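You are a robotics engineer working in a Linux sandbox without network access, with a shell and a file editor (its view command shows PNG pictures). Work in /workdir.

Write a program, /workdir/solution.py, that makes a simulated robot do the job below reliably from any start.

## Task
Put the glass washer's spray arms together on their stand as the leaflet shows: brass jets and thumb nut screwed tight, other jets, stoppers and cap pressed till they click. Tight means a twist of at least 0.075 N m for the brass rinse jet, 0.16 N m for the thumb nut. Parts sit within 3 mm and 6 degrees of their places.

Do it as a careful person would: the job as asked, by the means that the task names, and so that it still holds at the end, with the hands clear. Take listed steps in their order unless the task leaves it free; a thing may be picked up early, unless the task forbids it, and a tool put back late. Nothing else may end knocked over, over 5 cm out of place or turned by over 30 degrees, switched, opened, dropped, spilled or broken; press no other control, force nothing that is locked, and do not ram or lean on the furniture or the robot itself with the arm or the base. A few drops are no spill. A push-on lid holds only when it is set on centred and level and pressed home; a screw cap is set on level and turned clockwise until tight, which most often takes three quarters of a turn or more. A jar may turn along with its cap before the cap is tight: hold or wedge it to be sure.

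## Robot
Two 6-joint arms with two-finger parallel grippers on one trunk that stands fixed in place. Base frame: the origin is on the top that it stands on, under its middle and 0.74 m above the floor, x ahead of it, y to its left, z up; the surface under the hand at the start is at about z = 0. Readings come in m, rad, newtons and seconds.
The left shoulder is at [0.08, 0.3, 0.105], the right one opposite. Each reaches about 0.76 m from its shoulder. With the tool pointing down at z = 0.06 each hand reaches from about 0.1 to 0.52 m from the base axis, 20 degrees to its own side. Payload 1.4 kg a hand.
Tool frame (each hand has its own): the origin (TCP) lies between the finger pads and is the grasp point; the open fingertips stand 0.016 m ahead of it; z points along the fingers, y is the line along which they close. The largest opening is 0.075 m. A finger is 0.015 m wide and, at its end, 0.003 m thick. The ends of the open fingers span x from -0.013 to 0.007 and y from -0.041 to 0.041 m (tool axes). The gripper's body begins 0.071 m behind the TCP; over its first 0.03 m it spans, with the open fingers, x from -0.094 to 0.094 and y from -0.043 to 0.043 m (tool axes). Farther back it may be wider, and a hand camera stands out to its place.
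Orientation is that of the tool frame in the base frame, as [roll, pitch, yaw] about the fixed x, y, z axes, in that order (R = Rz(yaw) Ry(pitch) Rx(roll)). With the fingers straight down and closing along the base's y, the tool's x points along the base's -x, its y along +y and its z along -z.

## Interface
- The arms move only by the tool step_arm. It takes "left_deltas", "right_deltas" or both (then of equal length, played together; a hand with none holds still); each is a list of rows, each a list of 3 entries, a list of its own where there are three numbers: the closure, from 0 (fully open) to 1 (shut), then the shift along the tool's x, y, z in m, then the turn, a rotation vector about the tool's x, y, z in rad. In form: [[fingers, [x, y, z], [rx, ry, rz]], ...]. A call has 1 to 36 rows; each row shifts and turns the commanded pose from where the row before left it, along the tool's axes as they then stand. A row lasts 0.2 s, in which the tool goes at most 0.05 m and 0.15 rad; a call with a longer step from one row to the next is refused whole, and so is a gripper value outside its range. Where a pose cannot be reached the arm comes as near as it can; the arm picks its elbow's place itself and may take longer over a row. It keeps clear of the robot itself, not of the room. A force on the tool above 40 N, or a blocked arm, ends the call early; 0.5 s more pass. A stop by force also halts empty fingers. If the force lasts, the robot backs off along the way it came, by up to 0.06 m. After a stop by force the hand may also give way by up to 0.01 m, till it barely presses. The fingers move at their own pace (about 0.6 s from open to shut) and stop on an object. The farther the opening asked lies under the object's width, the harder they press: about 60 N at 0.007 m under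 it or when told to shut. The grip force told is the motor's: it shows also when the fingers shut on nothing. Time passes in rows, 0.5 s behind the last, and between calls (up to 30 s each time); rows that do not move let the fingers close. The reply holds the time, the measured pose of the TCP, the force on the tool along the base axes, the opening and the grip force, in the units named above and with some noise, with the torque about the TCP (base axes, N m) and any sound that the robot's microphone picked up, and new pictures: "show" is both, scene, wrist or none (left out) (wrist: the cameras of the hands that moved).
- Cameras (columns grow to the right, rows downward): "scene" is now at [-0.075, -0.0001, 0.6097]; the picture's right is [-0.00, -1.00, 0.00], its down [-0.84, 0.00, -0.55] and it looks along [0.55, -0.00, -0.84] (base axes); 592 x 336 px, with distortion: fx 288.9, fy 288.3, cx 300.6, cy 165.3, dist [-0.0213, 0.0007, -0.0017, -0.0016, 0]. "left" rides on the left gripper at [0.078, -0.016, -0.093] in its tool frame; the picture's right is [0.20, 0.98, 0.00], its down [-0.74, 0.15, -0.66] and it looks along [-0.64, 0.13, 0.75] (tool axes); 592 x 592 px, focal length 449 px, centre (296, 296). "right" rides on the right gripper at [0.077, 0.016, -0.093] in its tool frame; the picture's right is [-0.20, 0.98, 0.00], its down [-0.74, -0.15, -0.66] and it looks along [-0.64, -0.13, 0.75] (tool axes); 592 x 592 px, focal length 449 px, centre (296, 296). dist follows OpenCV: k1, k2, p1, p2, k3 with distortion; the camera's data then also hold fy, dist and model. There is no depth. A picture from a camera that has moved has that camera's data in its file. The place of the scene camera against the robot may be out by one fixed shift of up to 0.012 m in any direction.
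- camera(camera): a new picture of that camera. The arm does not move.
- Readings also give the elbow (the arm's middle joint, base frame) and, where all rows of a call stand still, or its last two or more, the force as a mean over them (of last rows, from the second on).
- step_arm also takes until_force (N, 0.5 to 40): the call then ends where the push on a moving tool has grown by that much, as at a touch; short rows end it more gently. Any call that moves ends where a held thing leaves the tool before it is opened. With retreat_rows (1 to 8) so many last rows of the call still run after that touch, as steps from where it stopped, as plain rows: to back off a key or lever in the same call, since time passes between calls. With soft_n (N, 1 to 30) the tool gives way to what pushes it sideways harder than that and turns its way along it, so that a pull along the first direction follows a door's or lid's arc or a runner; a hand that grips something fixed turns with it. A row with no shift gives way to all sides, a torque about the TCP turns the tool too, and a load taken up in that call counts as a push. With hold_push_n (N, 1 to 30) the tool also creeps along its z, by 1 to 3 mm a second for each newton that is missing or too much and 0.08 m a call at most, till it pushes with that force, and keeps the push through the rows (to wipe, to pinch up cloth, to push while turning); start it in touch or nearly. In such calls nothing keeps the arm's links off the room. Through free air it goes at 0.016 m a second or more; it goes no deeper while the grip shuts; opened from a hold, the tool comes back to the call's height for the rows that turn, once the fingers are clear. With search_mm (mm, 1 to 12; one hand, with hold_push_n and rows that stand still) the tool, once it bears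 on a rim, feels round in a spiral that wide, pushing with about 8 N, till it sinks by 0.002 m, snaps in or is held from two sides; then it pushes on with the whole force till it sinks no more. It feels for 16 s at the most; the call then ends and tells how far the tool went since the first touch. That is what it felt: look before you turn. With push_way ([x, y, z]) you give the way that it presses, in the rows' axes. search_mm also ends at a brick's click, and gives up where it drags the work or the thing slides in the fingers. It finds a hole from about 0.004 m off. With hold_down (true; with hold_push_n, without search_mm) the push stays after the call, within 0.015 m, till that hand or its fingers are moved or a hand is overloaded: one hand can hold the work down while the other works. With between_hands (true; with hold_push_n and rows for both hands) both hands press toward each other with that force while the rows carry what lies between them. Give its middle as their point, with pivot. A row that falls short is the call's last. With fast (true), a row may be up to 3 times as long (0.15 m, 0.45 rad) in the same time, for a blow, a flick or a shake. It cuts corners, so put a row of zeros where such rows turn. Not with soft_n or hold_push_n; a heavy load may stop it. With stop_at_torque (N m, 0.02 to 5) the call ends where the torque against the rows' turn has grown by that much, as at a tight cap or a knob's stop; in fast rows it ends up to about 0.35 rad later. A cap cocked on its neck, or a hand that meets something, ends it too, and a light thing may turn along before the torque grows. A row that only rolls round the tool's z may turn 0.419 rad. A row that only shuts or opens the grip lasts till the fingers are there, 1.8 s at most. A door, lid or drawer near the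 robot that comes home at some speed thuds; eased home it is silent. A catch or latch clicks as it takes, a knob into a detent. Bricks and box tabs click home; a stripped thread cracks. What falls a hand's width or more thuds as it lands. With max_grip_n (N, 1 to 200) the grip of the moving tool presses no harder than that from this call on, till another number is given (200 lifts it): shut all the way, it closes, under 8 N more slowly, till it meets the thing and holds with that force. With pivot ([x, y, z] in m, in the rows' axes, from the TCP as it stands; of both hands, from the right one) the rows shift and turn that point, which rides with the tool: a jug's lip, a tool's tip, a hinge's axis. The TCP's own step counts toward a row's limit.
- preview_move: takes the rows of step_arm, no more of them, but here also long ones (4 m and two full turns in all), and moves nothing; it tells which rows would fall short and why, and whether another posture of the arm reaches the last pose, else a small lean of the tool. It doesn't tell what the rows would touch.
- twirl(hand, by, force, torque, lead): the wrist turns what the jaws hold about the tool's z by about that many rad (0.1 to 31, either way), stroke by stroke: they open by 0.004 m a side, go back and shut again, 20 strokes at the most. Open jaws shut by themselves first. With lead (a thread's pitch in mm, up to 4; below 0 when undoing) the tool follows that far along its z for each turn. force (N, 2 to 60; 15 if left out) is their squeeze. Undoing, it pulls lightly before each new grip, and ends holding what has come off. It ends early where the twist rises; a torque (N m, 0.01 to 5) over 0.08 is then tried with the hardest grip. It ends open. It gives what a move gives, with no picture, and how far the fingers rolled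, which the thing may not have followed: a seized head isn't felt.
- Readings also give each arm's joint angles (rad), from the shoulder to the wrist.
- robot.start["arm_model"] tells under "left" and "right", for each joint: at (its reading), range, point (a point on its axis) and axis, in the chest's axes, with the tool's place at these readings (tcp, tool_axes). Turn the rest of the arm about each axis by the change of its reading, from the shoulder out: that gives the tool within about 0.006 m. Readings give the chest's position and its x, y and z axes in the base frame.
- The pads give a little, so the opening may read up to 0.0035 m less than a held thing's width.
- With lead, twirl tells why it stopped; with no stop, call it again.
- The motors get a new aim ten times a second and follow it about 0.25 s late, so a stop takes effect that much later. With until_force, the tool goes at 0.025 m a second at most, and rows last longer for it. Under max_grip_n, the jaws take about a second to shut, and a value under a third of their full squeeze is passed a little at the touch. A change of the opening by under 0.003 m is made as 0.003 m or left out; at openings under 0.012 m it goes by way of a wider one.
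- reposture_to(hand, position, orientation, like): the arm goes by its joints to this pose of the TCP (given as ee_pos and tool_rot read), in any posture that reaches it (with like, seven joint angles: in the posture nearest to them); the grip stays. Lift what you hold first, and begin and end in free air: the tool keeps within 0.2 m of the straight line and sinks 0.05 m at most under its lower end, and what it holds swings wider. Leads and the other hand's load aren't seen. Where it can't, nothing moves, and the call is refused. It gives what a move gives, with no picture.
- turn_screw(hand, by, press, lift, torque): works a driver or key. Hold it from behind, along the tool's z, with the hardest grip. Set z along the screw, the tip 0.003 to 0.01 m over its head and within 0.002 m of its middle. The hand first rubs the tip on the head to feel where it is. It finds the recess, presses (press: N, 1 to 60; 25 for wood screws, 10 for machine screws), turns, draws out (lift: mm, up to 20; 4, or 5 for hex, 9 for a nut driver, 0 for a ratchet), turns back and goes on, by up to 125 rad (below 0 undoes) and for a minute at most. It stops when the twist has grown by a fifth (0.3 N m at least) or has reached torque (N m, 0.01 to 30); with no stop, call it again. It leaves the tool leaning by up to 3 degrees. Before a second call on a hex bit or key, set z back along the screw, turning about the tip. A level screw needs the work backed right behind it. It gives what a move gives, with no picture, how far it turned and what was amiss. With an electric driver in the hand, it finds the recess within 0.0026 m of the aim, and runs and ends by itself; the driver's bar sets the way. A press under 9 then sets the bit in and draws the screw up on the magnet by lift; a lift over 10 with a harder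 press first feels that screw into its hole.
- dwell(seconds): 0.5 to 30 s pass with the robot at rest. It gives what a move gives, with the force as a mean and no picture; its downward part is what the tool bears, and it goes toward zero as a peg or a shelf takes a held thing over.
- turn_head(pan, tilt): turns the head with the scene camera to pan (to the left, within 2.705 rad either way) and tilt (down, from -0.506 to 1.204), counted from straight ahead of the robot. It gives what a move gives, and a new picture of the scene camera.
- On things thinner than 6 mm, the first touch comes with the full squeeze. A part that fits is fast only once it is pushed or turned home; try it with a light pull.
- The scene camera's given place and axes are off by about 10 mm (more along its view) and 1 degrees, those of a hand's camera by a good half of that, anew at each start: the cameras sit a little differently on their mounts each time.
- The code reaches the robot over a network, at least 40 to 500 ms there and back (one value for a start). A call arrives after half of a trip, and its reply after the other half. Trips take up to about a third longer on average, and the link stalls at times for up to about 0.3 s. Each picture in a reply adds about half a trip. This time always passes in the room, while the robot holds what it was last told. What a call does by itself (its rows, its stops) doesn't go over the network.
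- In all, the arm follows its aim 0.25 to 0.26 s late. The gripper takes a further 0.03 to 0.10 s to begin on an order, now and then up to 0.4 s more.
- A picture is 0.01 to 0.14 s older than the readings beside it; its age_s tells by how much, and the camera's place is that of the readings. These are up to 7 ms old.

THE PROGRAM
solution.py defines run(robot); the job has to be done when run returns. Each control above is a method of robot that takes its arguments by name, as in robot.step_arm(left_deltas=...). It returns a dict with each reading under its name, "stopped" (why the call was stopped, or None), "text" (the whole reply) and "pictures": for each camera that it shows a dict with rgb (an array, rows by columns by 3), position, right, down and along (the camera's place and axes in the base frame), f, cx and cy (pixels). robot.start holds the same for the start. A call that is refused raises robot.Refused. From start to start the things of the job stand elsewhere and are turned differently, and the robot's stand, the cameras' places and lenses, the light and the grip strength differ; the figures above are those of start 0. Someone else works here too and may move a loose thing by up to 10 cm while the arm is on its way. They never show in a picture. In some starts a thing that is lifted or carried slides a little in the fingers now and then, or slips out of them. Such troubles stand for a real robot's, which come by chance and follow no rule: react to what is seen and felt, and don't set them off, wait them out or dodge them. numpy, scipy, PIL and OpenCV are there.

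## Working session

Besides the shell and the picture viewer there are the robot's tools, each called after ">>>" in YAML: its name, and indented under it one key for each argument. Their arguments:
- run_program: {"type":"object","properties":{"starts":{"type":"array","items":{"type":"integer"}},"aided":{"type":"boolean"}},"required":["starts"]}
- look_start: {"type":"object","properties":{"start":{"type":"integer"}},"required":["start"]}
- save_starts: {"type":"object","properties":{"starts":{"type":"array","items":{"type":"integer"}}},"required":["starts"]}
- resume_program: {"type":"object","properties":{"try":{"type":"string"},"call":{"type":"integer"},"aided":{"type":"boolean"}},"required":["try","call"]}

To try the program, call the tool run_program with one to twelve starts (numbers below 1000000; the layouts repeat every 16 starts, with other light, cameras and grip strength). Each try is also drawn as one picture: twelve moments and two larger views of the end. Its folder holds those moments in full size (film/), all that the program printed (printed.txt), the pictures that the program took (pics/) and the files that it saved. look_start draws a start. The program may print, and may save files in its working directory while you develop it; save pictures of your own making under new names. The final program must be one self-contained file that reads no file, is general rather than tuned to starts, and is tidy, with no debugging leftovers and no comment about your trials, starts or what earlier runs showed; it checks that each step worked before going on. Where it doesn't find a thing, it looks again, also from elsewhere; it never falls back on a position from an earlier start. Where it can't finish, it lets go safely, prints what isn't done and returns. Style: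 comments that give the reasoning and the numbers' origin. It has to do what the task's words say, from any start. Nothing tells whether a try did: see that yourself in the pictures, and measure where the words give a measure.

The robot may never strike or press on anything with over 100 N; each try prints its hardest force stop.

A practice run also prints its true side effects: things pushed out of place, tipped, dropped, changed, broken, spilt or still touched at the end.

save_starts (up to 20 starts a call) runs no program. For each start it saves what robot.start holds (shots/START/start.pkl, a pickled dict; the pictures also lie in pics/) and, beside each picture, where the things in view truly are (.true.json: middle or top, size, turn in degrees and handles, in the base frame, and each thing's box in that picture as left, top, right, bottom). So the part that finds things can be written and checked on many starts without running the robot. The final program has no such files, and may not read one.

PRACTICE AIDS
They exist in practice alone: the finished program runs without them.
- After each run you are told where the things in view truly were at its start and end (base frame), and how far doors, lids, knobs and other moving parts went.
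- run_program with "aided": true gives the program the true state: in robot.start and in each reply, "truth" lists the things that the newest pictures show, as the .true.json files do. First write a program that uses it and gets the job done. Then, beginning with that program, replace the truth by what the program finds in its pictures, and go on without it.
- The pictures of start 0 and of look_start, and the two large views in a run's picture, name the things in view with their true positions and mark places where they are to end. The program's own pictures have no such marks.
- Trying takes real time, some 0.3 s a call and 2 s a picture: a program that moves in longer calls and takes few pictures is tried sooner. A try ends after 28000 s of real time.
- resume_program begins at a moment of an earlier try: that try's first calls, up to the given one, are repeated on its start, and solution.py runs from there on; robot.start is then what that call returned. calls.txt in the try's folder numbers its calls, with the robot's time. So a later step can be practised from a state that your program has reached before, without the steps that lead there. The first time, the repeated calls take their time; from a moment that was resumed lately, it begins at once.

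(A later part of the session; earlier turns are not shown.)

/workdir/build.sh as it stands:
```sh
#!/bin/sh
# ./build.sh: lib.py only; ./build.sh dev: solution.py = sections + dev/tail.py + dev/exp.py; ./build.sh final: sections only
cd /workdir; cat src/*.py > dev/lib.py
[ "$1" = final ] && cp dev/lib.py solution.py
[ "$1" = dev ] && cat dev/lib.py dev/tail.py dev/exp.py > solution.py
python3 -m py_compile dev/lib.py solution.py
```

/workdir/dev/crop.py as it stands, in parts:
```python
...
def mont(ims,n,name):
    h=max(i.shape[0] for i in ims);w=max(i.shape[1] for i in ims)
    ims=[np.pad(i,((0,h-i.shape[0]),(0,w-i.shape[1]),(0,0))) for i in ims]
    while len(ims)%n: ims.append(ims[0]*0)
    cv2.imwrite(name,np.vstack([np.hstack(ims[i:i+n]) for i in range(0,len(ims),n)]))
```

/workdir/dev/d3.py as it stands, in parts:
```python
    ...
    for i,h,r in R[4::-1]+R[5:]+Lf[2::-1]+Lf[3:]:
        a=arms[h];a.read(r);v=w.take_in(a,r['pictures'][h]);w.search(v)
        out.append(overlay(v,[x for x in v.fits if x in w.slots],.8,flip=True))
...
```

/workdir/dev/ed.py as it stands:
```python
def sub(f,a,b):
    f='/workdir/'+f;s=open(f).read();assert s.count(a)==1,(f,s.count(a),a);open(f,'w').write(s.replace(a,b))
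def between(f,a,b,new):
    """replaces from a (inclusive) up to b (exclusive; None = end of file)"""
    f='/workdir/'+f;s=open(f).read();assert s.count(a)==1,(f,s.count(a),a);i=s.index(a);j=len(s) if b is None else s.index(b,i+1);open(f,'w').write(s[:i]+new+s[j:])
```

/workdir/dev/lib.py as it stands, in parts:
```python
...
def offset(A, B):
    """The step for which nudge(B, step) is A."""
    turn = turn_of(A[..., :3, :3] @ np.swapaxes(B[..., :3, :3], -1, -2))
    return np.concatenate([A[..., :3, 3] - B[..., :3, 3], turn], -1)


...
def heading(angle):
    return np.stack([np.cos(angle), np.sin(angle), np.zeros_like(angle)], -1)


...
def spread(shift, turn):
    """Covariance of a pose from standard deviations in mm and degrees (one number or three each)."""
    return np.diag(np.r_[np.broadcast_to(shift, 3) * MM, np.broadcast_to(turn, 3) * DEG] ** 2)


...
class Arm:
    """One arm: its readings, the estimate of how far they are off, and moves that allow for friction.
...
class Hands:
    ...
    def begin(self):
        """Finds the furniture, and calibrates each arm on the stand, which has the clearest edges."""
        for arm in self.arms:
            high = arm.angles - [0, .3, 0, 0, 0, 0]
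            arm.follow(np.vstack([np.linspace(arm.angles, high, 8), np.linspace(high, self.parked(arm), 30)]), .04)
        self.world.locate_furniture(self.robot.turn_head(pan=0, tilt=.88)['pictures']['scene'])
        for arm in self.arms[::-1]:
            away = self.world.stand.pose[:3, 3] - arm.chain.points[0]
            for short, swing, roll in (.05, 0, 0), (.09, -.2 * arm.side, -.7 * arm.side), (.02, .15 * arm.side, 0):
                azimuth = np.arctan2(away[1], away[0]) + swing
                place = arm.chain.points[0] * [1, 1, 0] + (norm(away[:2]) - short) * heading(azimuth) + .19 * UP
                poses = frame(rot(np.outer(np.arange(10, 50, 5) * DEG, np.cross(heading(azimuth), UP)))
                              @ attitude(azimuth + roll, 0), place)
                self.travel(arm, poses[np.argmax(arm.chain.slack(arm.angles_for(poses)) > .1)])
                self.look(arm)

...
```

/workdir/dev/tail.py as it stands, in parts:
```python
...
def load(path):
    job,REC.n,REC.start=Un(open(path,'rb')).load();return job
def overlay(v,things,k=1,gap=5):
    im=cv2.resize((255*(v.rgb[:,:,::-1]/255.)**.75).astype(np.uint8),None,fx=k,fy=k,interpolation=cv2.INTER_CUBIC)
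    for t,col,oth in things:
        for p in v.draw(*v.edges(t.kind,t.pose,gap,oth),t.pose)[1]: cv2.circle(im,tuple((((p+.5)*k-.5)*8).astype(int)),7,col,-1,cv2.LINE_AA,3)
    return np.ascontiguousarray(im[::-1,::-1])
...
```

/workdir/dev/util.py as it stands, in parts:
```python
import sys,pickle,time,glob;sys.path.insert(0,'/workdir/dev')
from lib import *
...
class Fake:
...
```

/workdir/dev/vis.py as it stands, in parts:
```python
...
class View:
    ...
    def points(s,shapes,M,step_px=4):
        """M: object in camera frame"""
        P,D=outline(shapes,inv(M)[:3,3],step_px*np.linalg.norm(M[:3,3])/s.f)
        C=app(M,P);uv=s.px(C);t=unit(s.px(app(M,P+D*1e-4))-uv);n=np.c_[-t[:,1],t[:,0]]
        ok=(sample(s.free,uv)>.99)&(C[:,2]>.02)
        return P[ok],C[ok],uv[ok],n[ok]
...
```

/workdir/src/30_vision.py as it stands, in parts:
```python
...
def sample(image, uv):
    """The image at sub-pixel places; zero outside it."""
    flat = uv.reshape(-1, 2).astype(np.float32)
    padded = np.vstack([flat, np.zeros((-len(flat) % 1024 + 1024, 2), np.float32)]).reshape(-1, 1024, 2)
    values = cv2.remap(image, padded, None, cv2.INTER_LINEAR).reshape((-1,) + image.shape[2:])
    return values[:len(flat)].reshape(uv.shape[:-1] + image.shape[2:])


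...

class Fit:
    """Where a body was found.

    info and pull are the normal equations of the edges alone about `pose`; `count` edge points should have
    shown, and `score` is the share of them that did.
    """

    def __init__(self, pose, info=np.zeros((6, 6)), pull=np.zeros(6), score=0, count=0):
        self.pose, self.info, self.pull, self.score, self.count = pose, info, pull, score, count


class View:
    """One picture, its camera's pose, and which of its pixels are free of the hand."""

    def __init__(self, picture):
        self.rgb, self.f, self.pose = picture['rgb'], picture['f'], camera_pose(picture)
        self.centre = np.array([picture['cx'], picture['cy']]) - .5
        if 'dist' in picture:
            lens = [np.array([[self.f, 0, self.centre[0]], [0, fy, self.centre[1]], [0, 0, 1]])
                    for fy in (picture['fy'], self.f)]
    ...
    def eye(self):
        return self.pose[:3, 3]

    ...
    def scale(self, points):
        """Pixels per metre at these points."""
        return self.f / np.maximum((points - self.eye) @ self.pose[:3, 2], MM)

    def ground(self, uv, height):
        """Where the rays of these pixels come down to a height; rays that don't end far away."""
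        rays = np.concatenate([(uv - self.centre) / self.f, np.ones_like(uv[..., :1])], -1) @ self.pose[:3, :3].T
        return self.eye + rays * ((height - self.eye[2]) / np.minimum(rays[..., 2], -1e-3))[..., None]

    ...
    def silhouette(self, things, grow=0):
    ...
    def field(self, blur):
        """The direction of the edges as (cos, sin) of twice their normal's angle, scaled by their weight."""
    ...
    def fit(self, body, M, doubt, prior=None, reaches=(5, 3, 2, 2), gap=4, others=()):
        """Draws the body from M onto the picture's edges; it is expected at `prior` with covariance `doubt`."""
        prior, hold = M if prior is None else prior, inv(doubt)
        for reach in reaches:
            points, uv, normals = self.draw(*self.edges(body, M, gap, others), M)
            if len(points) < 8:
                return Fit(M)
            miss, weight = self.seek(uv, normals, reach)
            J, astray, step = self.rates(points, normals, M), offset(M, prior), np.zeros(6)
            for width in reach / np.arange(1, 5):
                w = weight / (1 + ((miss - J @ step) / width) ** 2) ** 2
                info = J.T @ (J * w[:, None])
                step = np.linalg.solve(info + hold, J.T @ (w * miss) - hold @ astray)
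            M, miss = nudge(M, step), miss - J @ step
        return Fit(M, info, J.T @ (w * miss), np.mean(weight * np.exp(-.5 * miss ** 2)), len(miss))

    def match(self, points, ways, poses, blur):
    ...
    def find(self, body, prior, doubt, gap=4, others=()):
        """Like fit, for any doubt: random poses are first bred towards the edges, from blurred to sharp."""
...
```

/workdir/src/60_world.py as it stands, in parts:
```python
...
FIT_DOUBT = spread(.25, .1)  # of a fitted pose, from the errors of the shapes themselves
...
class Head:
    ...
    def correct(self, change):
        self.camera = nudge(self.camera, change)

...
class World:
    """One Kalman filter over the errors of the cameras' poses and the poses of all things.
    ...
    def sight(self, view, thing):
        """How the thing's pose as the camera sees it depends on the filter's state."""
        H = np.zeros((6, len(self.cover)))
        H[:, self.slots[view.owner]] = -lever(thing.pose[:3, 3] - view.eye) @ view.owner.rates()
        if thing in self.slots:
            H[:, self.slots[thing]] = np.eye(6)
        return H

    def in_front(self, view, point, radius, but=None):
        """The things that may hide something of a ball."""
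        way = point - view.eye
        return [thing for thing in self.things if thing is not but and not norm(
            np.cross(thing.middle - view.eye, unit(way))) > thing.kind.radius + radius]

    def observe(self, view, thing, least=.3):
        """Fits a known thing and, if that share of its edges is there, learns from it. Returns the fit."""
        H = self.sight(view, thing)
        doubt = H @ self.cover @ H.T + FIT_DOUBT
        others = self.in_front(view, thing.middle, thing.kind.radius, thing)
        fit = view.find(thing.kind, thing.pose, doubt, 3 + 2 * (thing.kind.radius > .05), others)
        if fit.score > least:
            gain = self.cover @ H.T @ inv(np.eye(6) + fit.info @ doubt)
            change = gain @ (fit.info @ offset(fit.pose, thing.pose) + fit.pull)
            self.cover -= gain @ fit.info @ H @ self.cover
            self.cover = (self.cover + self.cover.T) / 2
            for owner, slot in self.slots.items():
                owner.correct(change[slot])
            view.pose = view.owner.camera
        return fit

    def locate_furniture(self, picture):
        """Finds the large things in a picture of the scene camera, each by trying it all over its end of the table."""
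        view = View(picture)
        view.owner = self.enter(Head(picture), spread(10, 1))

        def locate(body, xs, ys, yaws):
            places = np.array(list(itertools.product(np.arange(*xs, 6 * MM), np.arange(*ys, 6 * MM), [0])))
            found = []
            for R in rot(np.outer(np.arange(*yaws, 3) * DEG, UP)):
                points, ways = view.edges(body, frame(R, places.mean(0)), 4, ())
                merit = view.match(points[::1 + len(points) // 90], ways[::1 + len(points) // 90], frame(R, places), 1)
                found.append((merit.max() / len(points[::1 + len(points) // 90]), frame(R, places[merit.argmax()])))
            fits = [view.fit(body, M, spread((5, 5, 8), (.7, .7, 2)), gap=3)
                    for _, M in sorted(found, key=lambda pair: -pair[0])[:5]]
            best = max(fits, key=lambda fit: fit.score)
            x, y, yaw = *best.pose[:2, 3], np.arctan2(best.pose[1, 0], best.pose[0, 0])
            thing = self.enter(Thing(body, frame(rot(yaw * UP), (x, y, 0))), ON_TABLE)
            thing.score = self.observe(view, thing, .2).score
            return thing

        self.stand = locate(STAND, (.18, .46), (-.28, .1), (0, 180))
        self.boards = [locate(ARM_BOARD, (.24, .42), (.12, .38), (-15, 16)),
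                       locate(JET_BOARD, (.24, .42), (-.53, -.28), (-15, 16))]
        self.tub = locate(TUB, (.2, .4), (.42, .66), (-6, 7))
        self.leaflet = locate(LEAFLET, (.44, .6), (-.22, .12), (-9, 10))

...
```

View /workdir/tmp/m1.png

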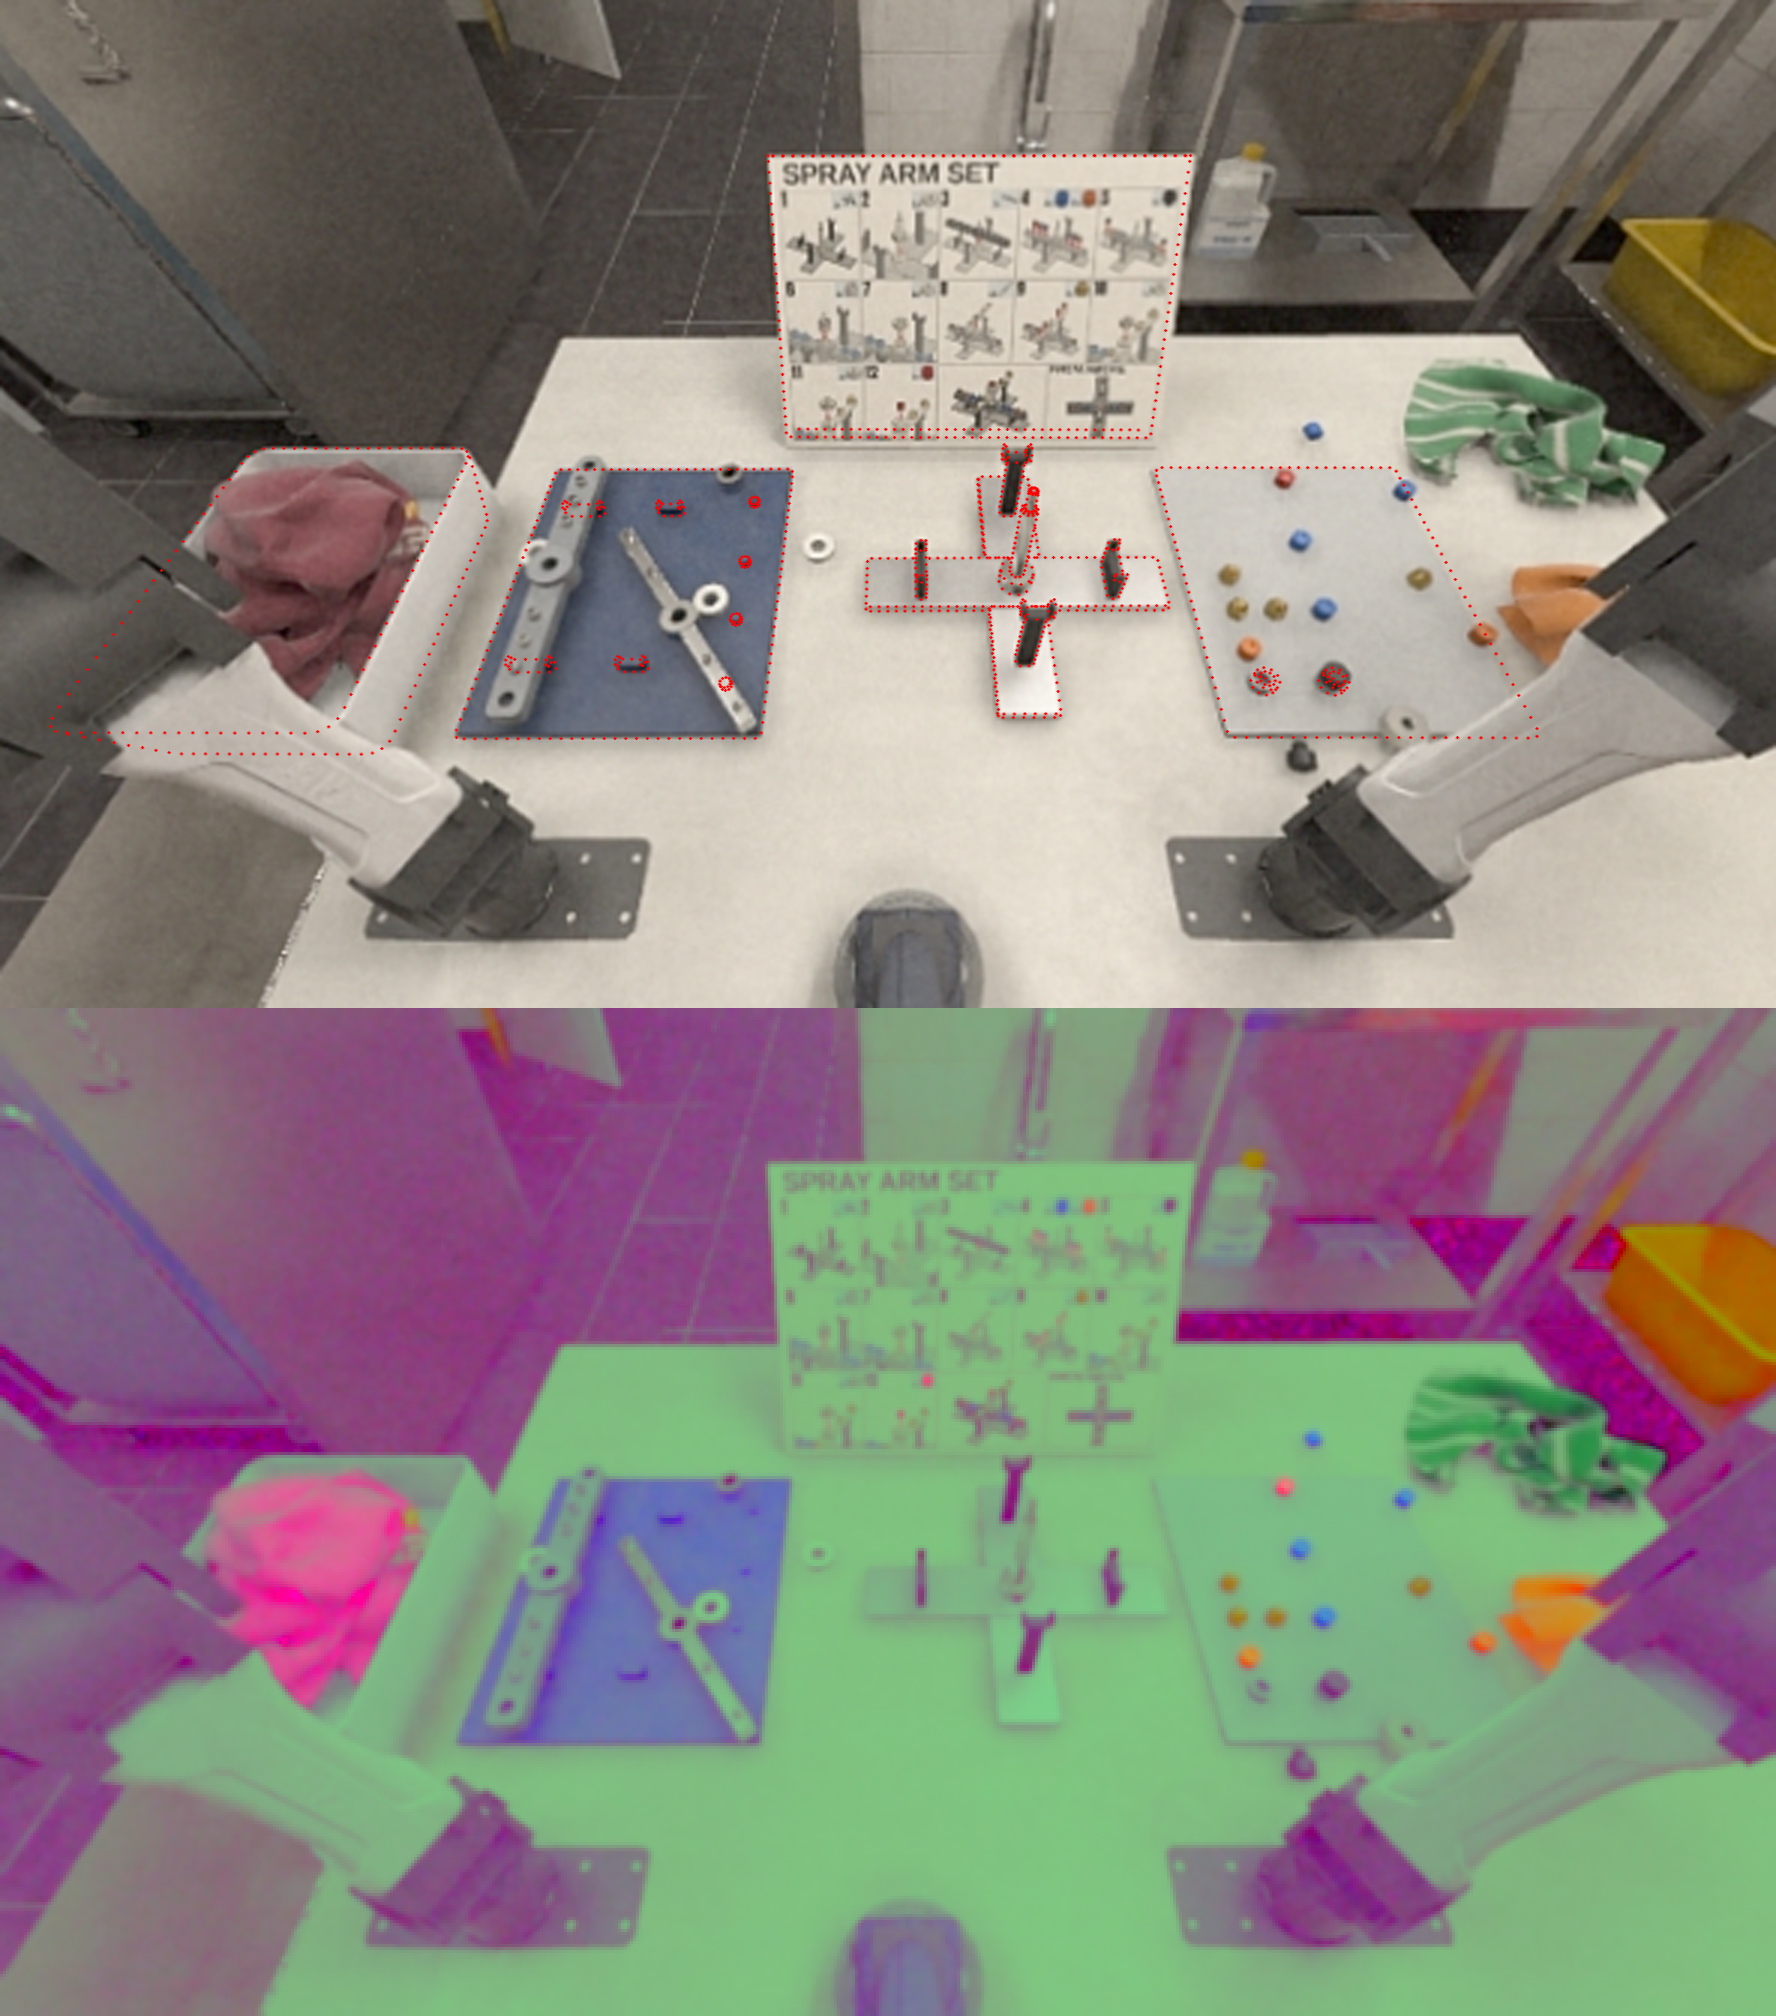

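```bash
cd /workdir && cat > /tmp/p.py <<'E'
import sys;sys.path.insert(0,'/workdir/dev')
from ed import *
V='src/30_vision.py';W='src/60_world.py'
between(V,'class Fit:','class View:','''class Fit:
    """Where a body was found.

    info and pull are the normal equations of the edges alone about `pose`. `score` is the share of the edges
    that showed where they should, and `all_round` that share among those running in the worst direction: a
    part mistaken for a piece of some straight edge has a good score but is poor all round.
    """

    def __init__(self, pose, info=np.zeros((6, 6)), pull=np.zeros(6), score=0, all_round=0):
        self.pose, self.info, self.pull, self.score, self.all_round = pose, info, pull, score, all_round


''')
sub(V,'''        return Fit(M, info, J.T @ (w * miss), np.mean(weight * np.exp(-.5 * miss ** 2)), len(miss))
''','''        shown, facing = weight * np.exp(-.5 * miss ** 2), (normals @ heading(np.arange(8) * np.pi / 8)[:, :2].T) ** 4
        return Fit(M, info, J.T @ (w * miss), shown.sum() / (len(shown) + 4), (shown @ facing / (facing.sum(0) + 2)).min())
''')
sub(V,'''            for width in reach / np.arange(1, 5):
                w = weight / (1 + ((miss - J @ step) / width) ** 2) ** 2
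''','''            for width in reach / np.arange(1, 5):
                # Neighbouring points share their errors, so a long outline counts as no more than 60 of them.
                w = weight / (1 + ((miss - J @ step) / width) ** 2) ** 2 * min(1, 60 / len(points))
''')
between(W,'    def observe(self','    def locate_furniture','''    def observe(self, view, thing, least=.3):
        """Fits a known thing and, if that share of its edges is there, learns from it. Returns the fit."""
        H, slot = self.sight(view, thing), np.ix_(self.slots[thing], self.slots[thing])
        doubt, gap = H @ self.cover @ H.T + FIT_DOUBT, 3 + 2 * (thing.kind.radius > .05)
        others = self.in_front(view, thing.middle, thing.kind.radius, thing)
        fit = view.find(thing.kind, thing.pose, doubt, gap, others)
        if fit.score < .55:  # perhaps it was nudged, or placed wrongly from a poor view
            nudged = spread((4, 4, 3), 2) if isinstance(thing.kind, Part) else spread((4, 4, .2), (.05, .05, 1))
            wider = view.find(thing.kind, thing.pose, doubt + nudged, gap, others)
            if wider.score > max(fit.score + .12, least + .1) and wider.all_round > .3:
                self.cover[slot] += nudged
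                fit, doubt = wider, doubt + nudged
        if fit.score > least:
            gain = self.cover @ H.T @ inv(np.eye(6) + fit.info @ doubt)
            change = gain @ (fit.info @ offset(fit.pose, thing.pose) + fit.pull)
            self.cover -= gain @ fit.info @ H @ self.cover
            self.cover = (self.cover + self.cover.T) / 2
            for owner, slot in self.slots.items():
                owner.correct(change[slot])
            view.pose = view.owner.camera
        return fit

''')
E
python3 /tmp/p.py; cat > dev/e1.py <<'E'
from d3 import *
out=[]
for st in map(int,sys.argv[1:]):
    s,L=pickle.load(open(f'runs/011_start{st}/log.pkl','rb'))
    pic=[l[2]['pictures']['scene'] for l in L if l[0]=='turn_head'][0]
    arms={h:Arm(Fake(s),h) for h in('left','right')};w=World(list(arms.values()));w.locate_furniture(pic)
    v=View(pic);head=[o for o in w.slots if isinstance(o,Head)][0];v.owner=head;v.pose=head.camera
    uv=np.mgrid[:v.free.shape[1],:v.free.shape[0]].T.astype(float);pts=v.ground(uv,.015);scale=v.scale(pts)
    reach=np.min([norm(pts-a.chain.points[0],axis=2) for a in w.arms],0)
    S=(reach<.62)&(v.free>0)&~v.silhouette([w.tub,w.leaflet,w.stand])
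    ang=np.arange(14)*2*np.pi/14;merit=np.zeros(scale.shape,np.float32)
    for r in 7.5e-3,10.5e-3,15.5e-3:
        c=uv[S,None]+r*scale[S,None,None]*heading(ang)[:,:2]
        merit[S]=np.maximum(merit[S],sample(v.field(0),c).reshape(len(c),28)@heading(2*ang)[:,:2].ravel()/14)
    pk=(merit>.3)&(merit==cv2.dilate(merit,np.ones((5,5))))
    im=overlay(v,[],3)[250:950]
    for p,m in zip(uv[pk],merit[pk]): q=(p*3+1-[0,250]).astype(int);cv2.circle(im,tuple(q),2,(0,0,255),-1);cv2.putText(im,'%d'%(m*100),tuple(q+[8,-6]),0,.55,(0,0,255) if m>.5 else (0,160,0),2)
    out.append(im)
mont(out,1,'tmp/m1.png')
E
./build.sh; python3 dev/e1.py 3 8
```

```text
(no output)
```

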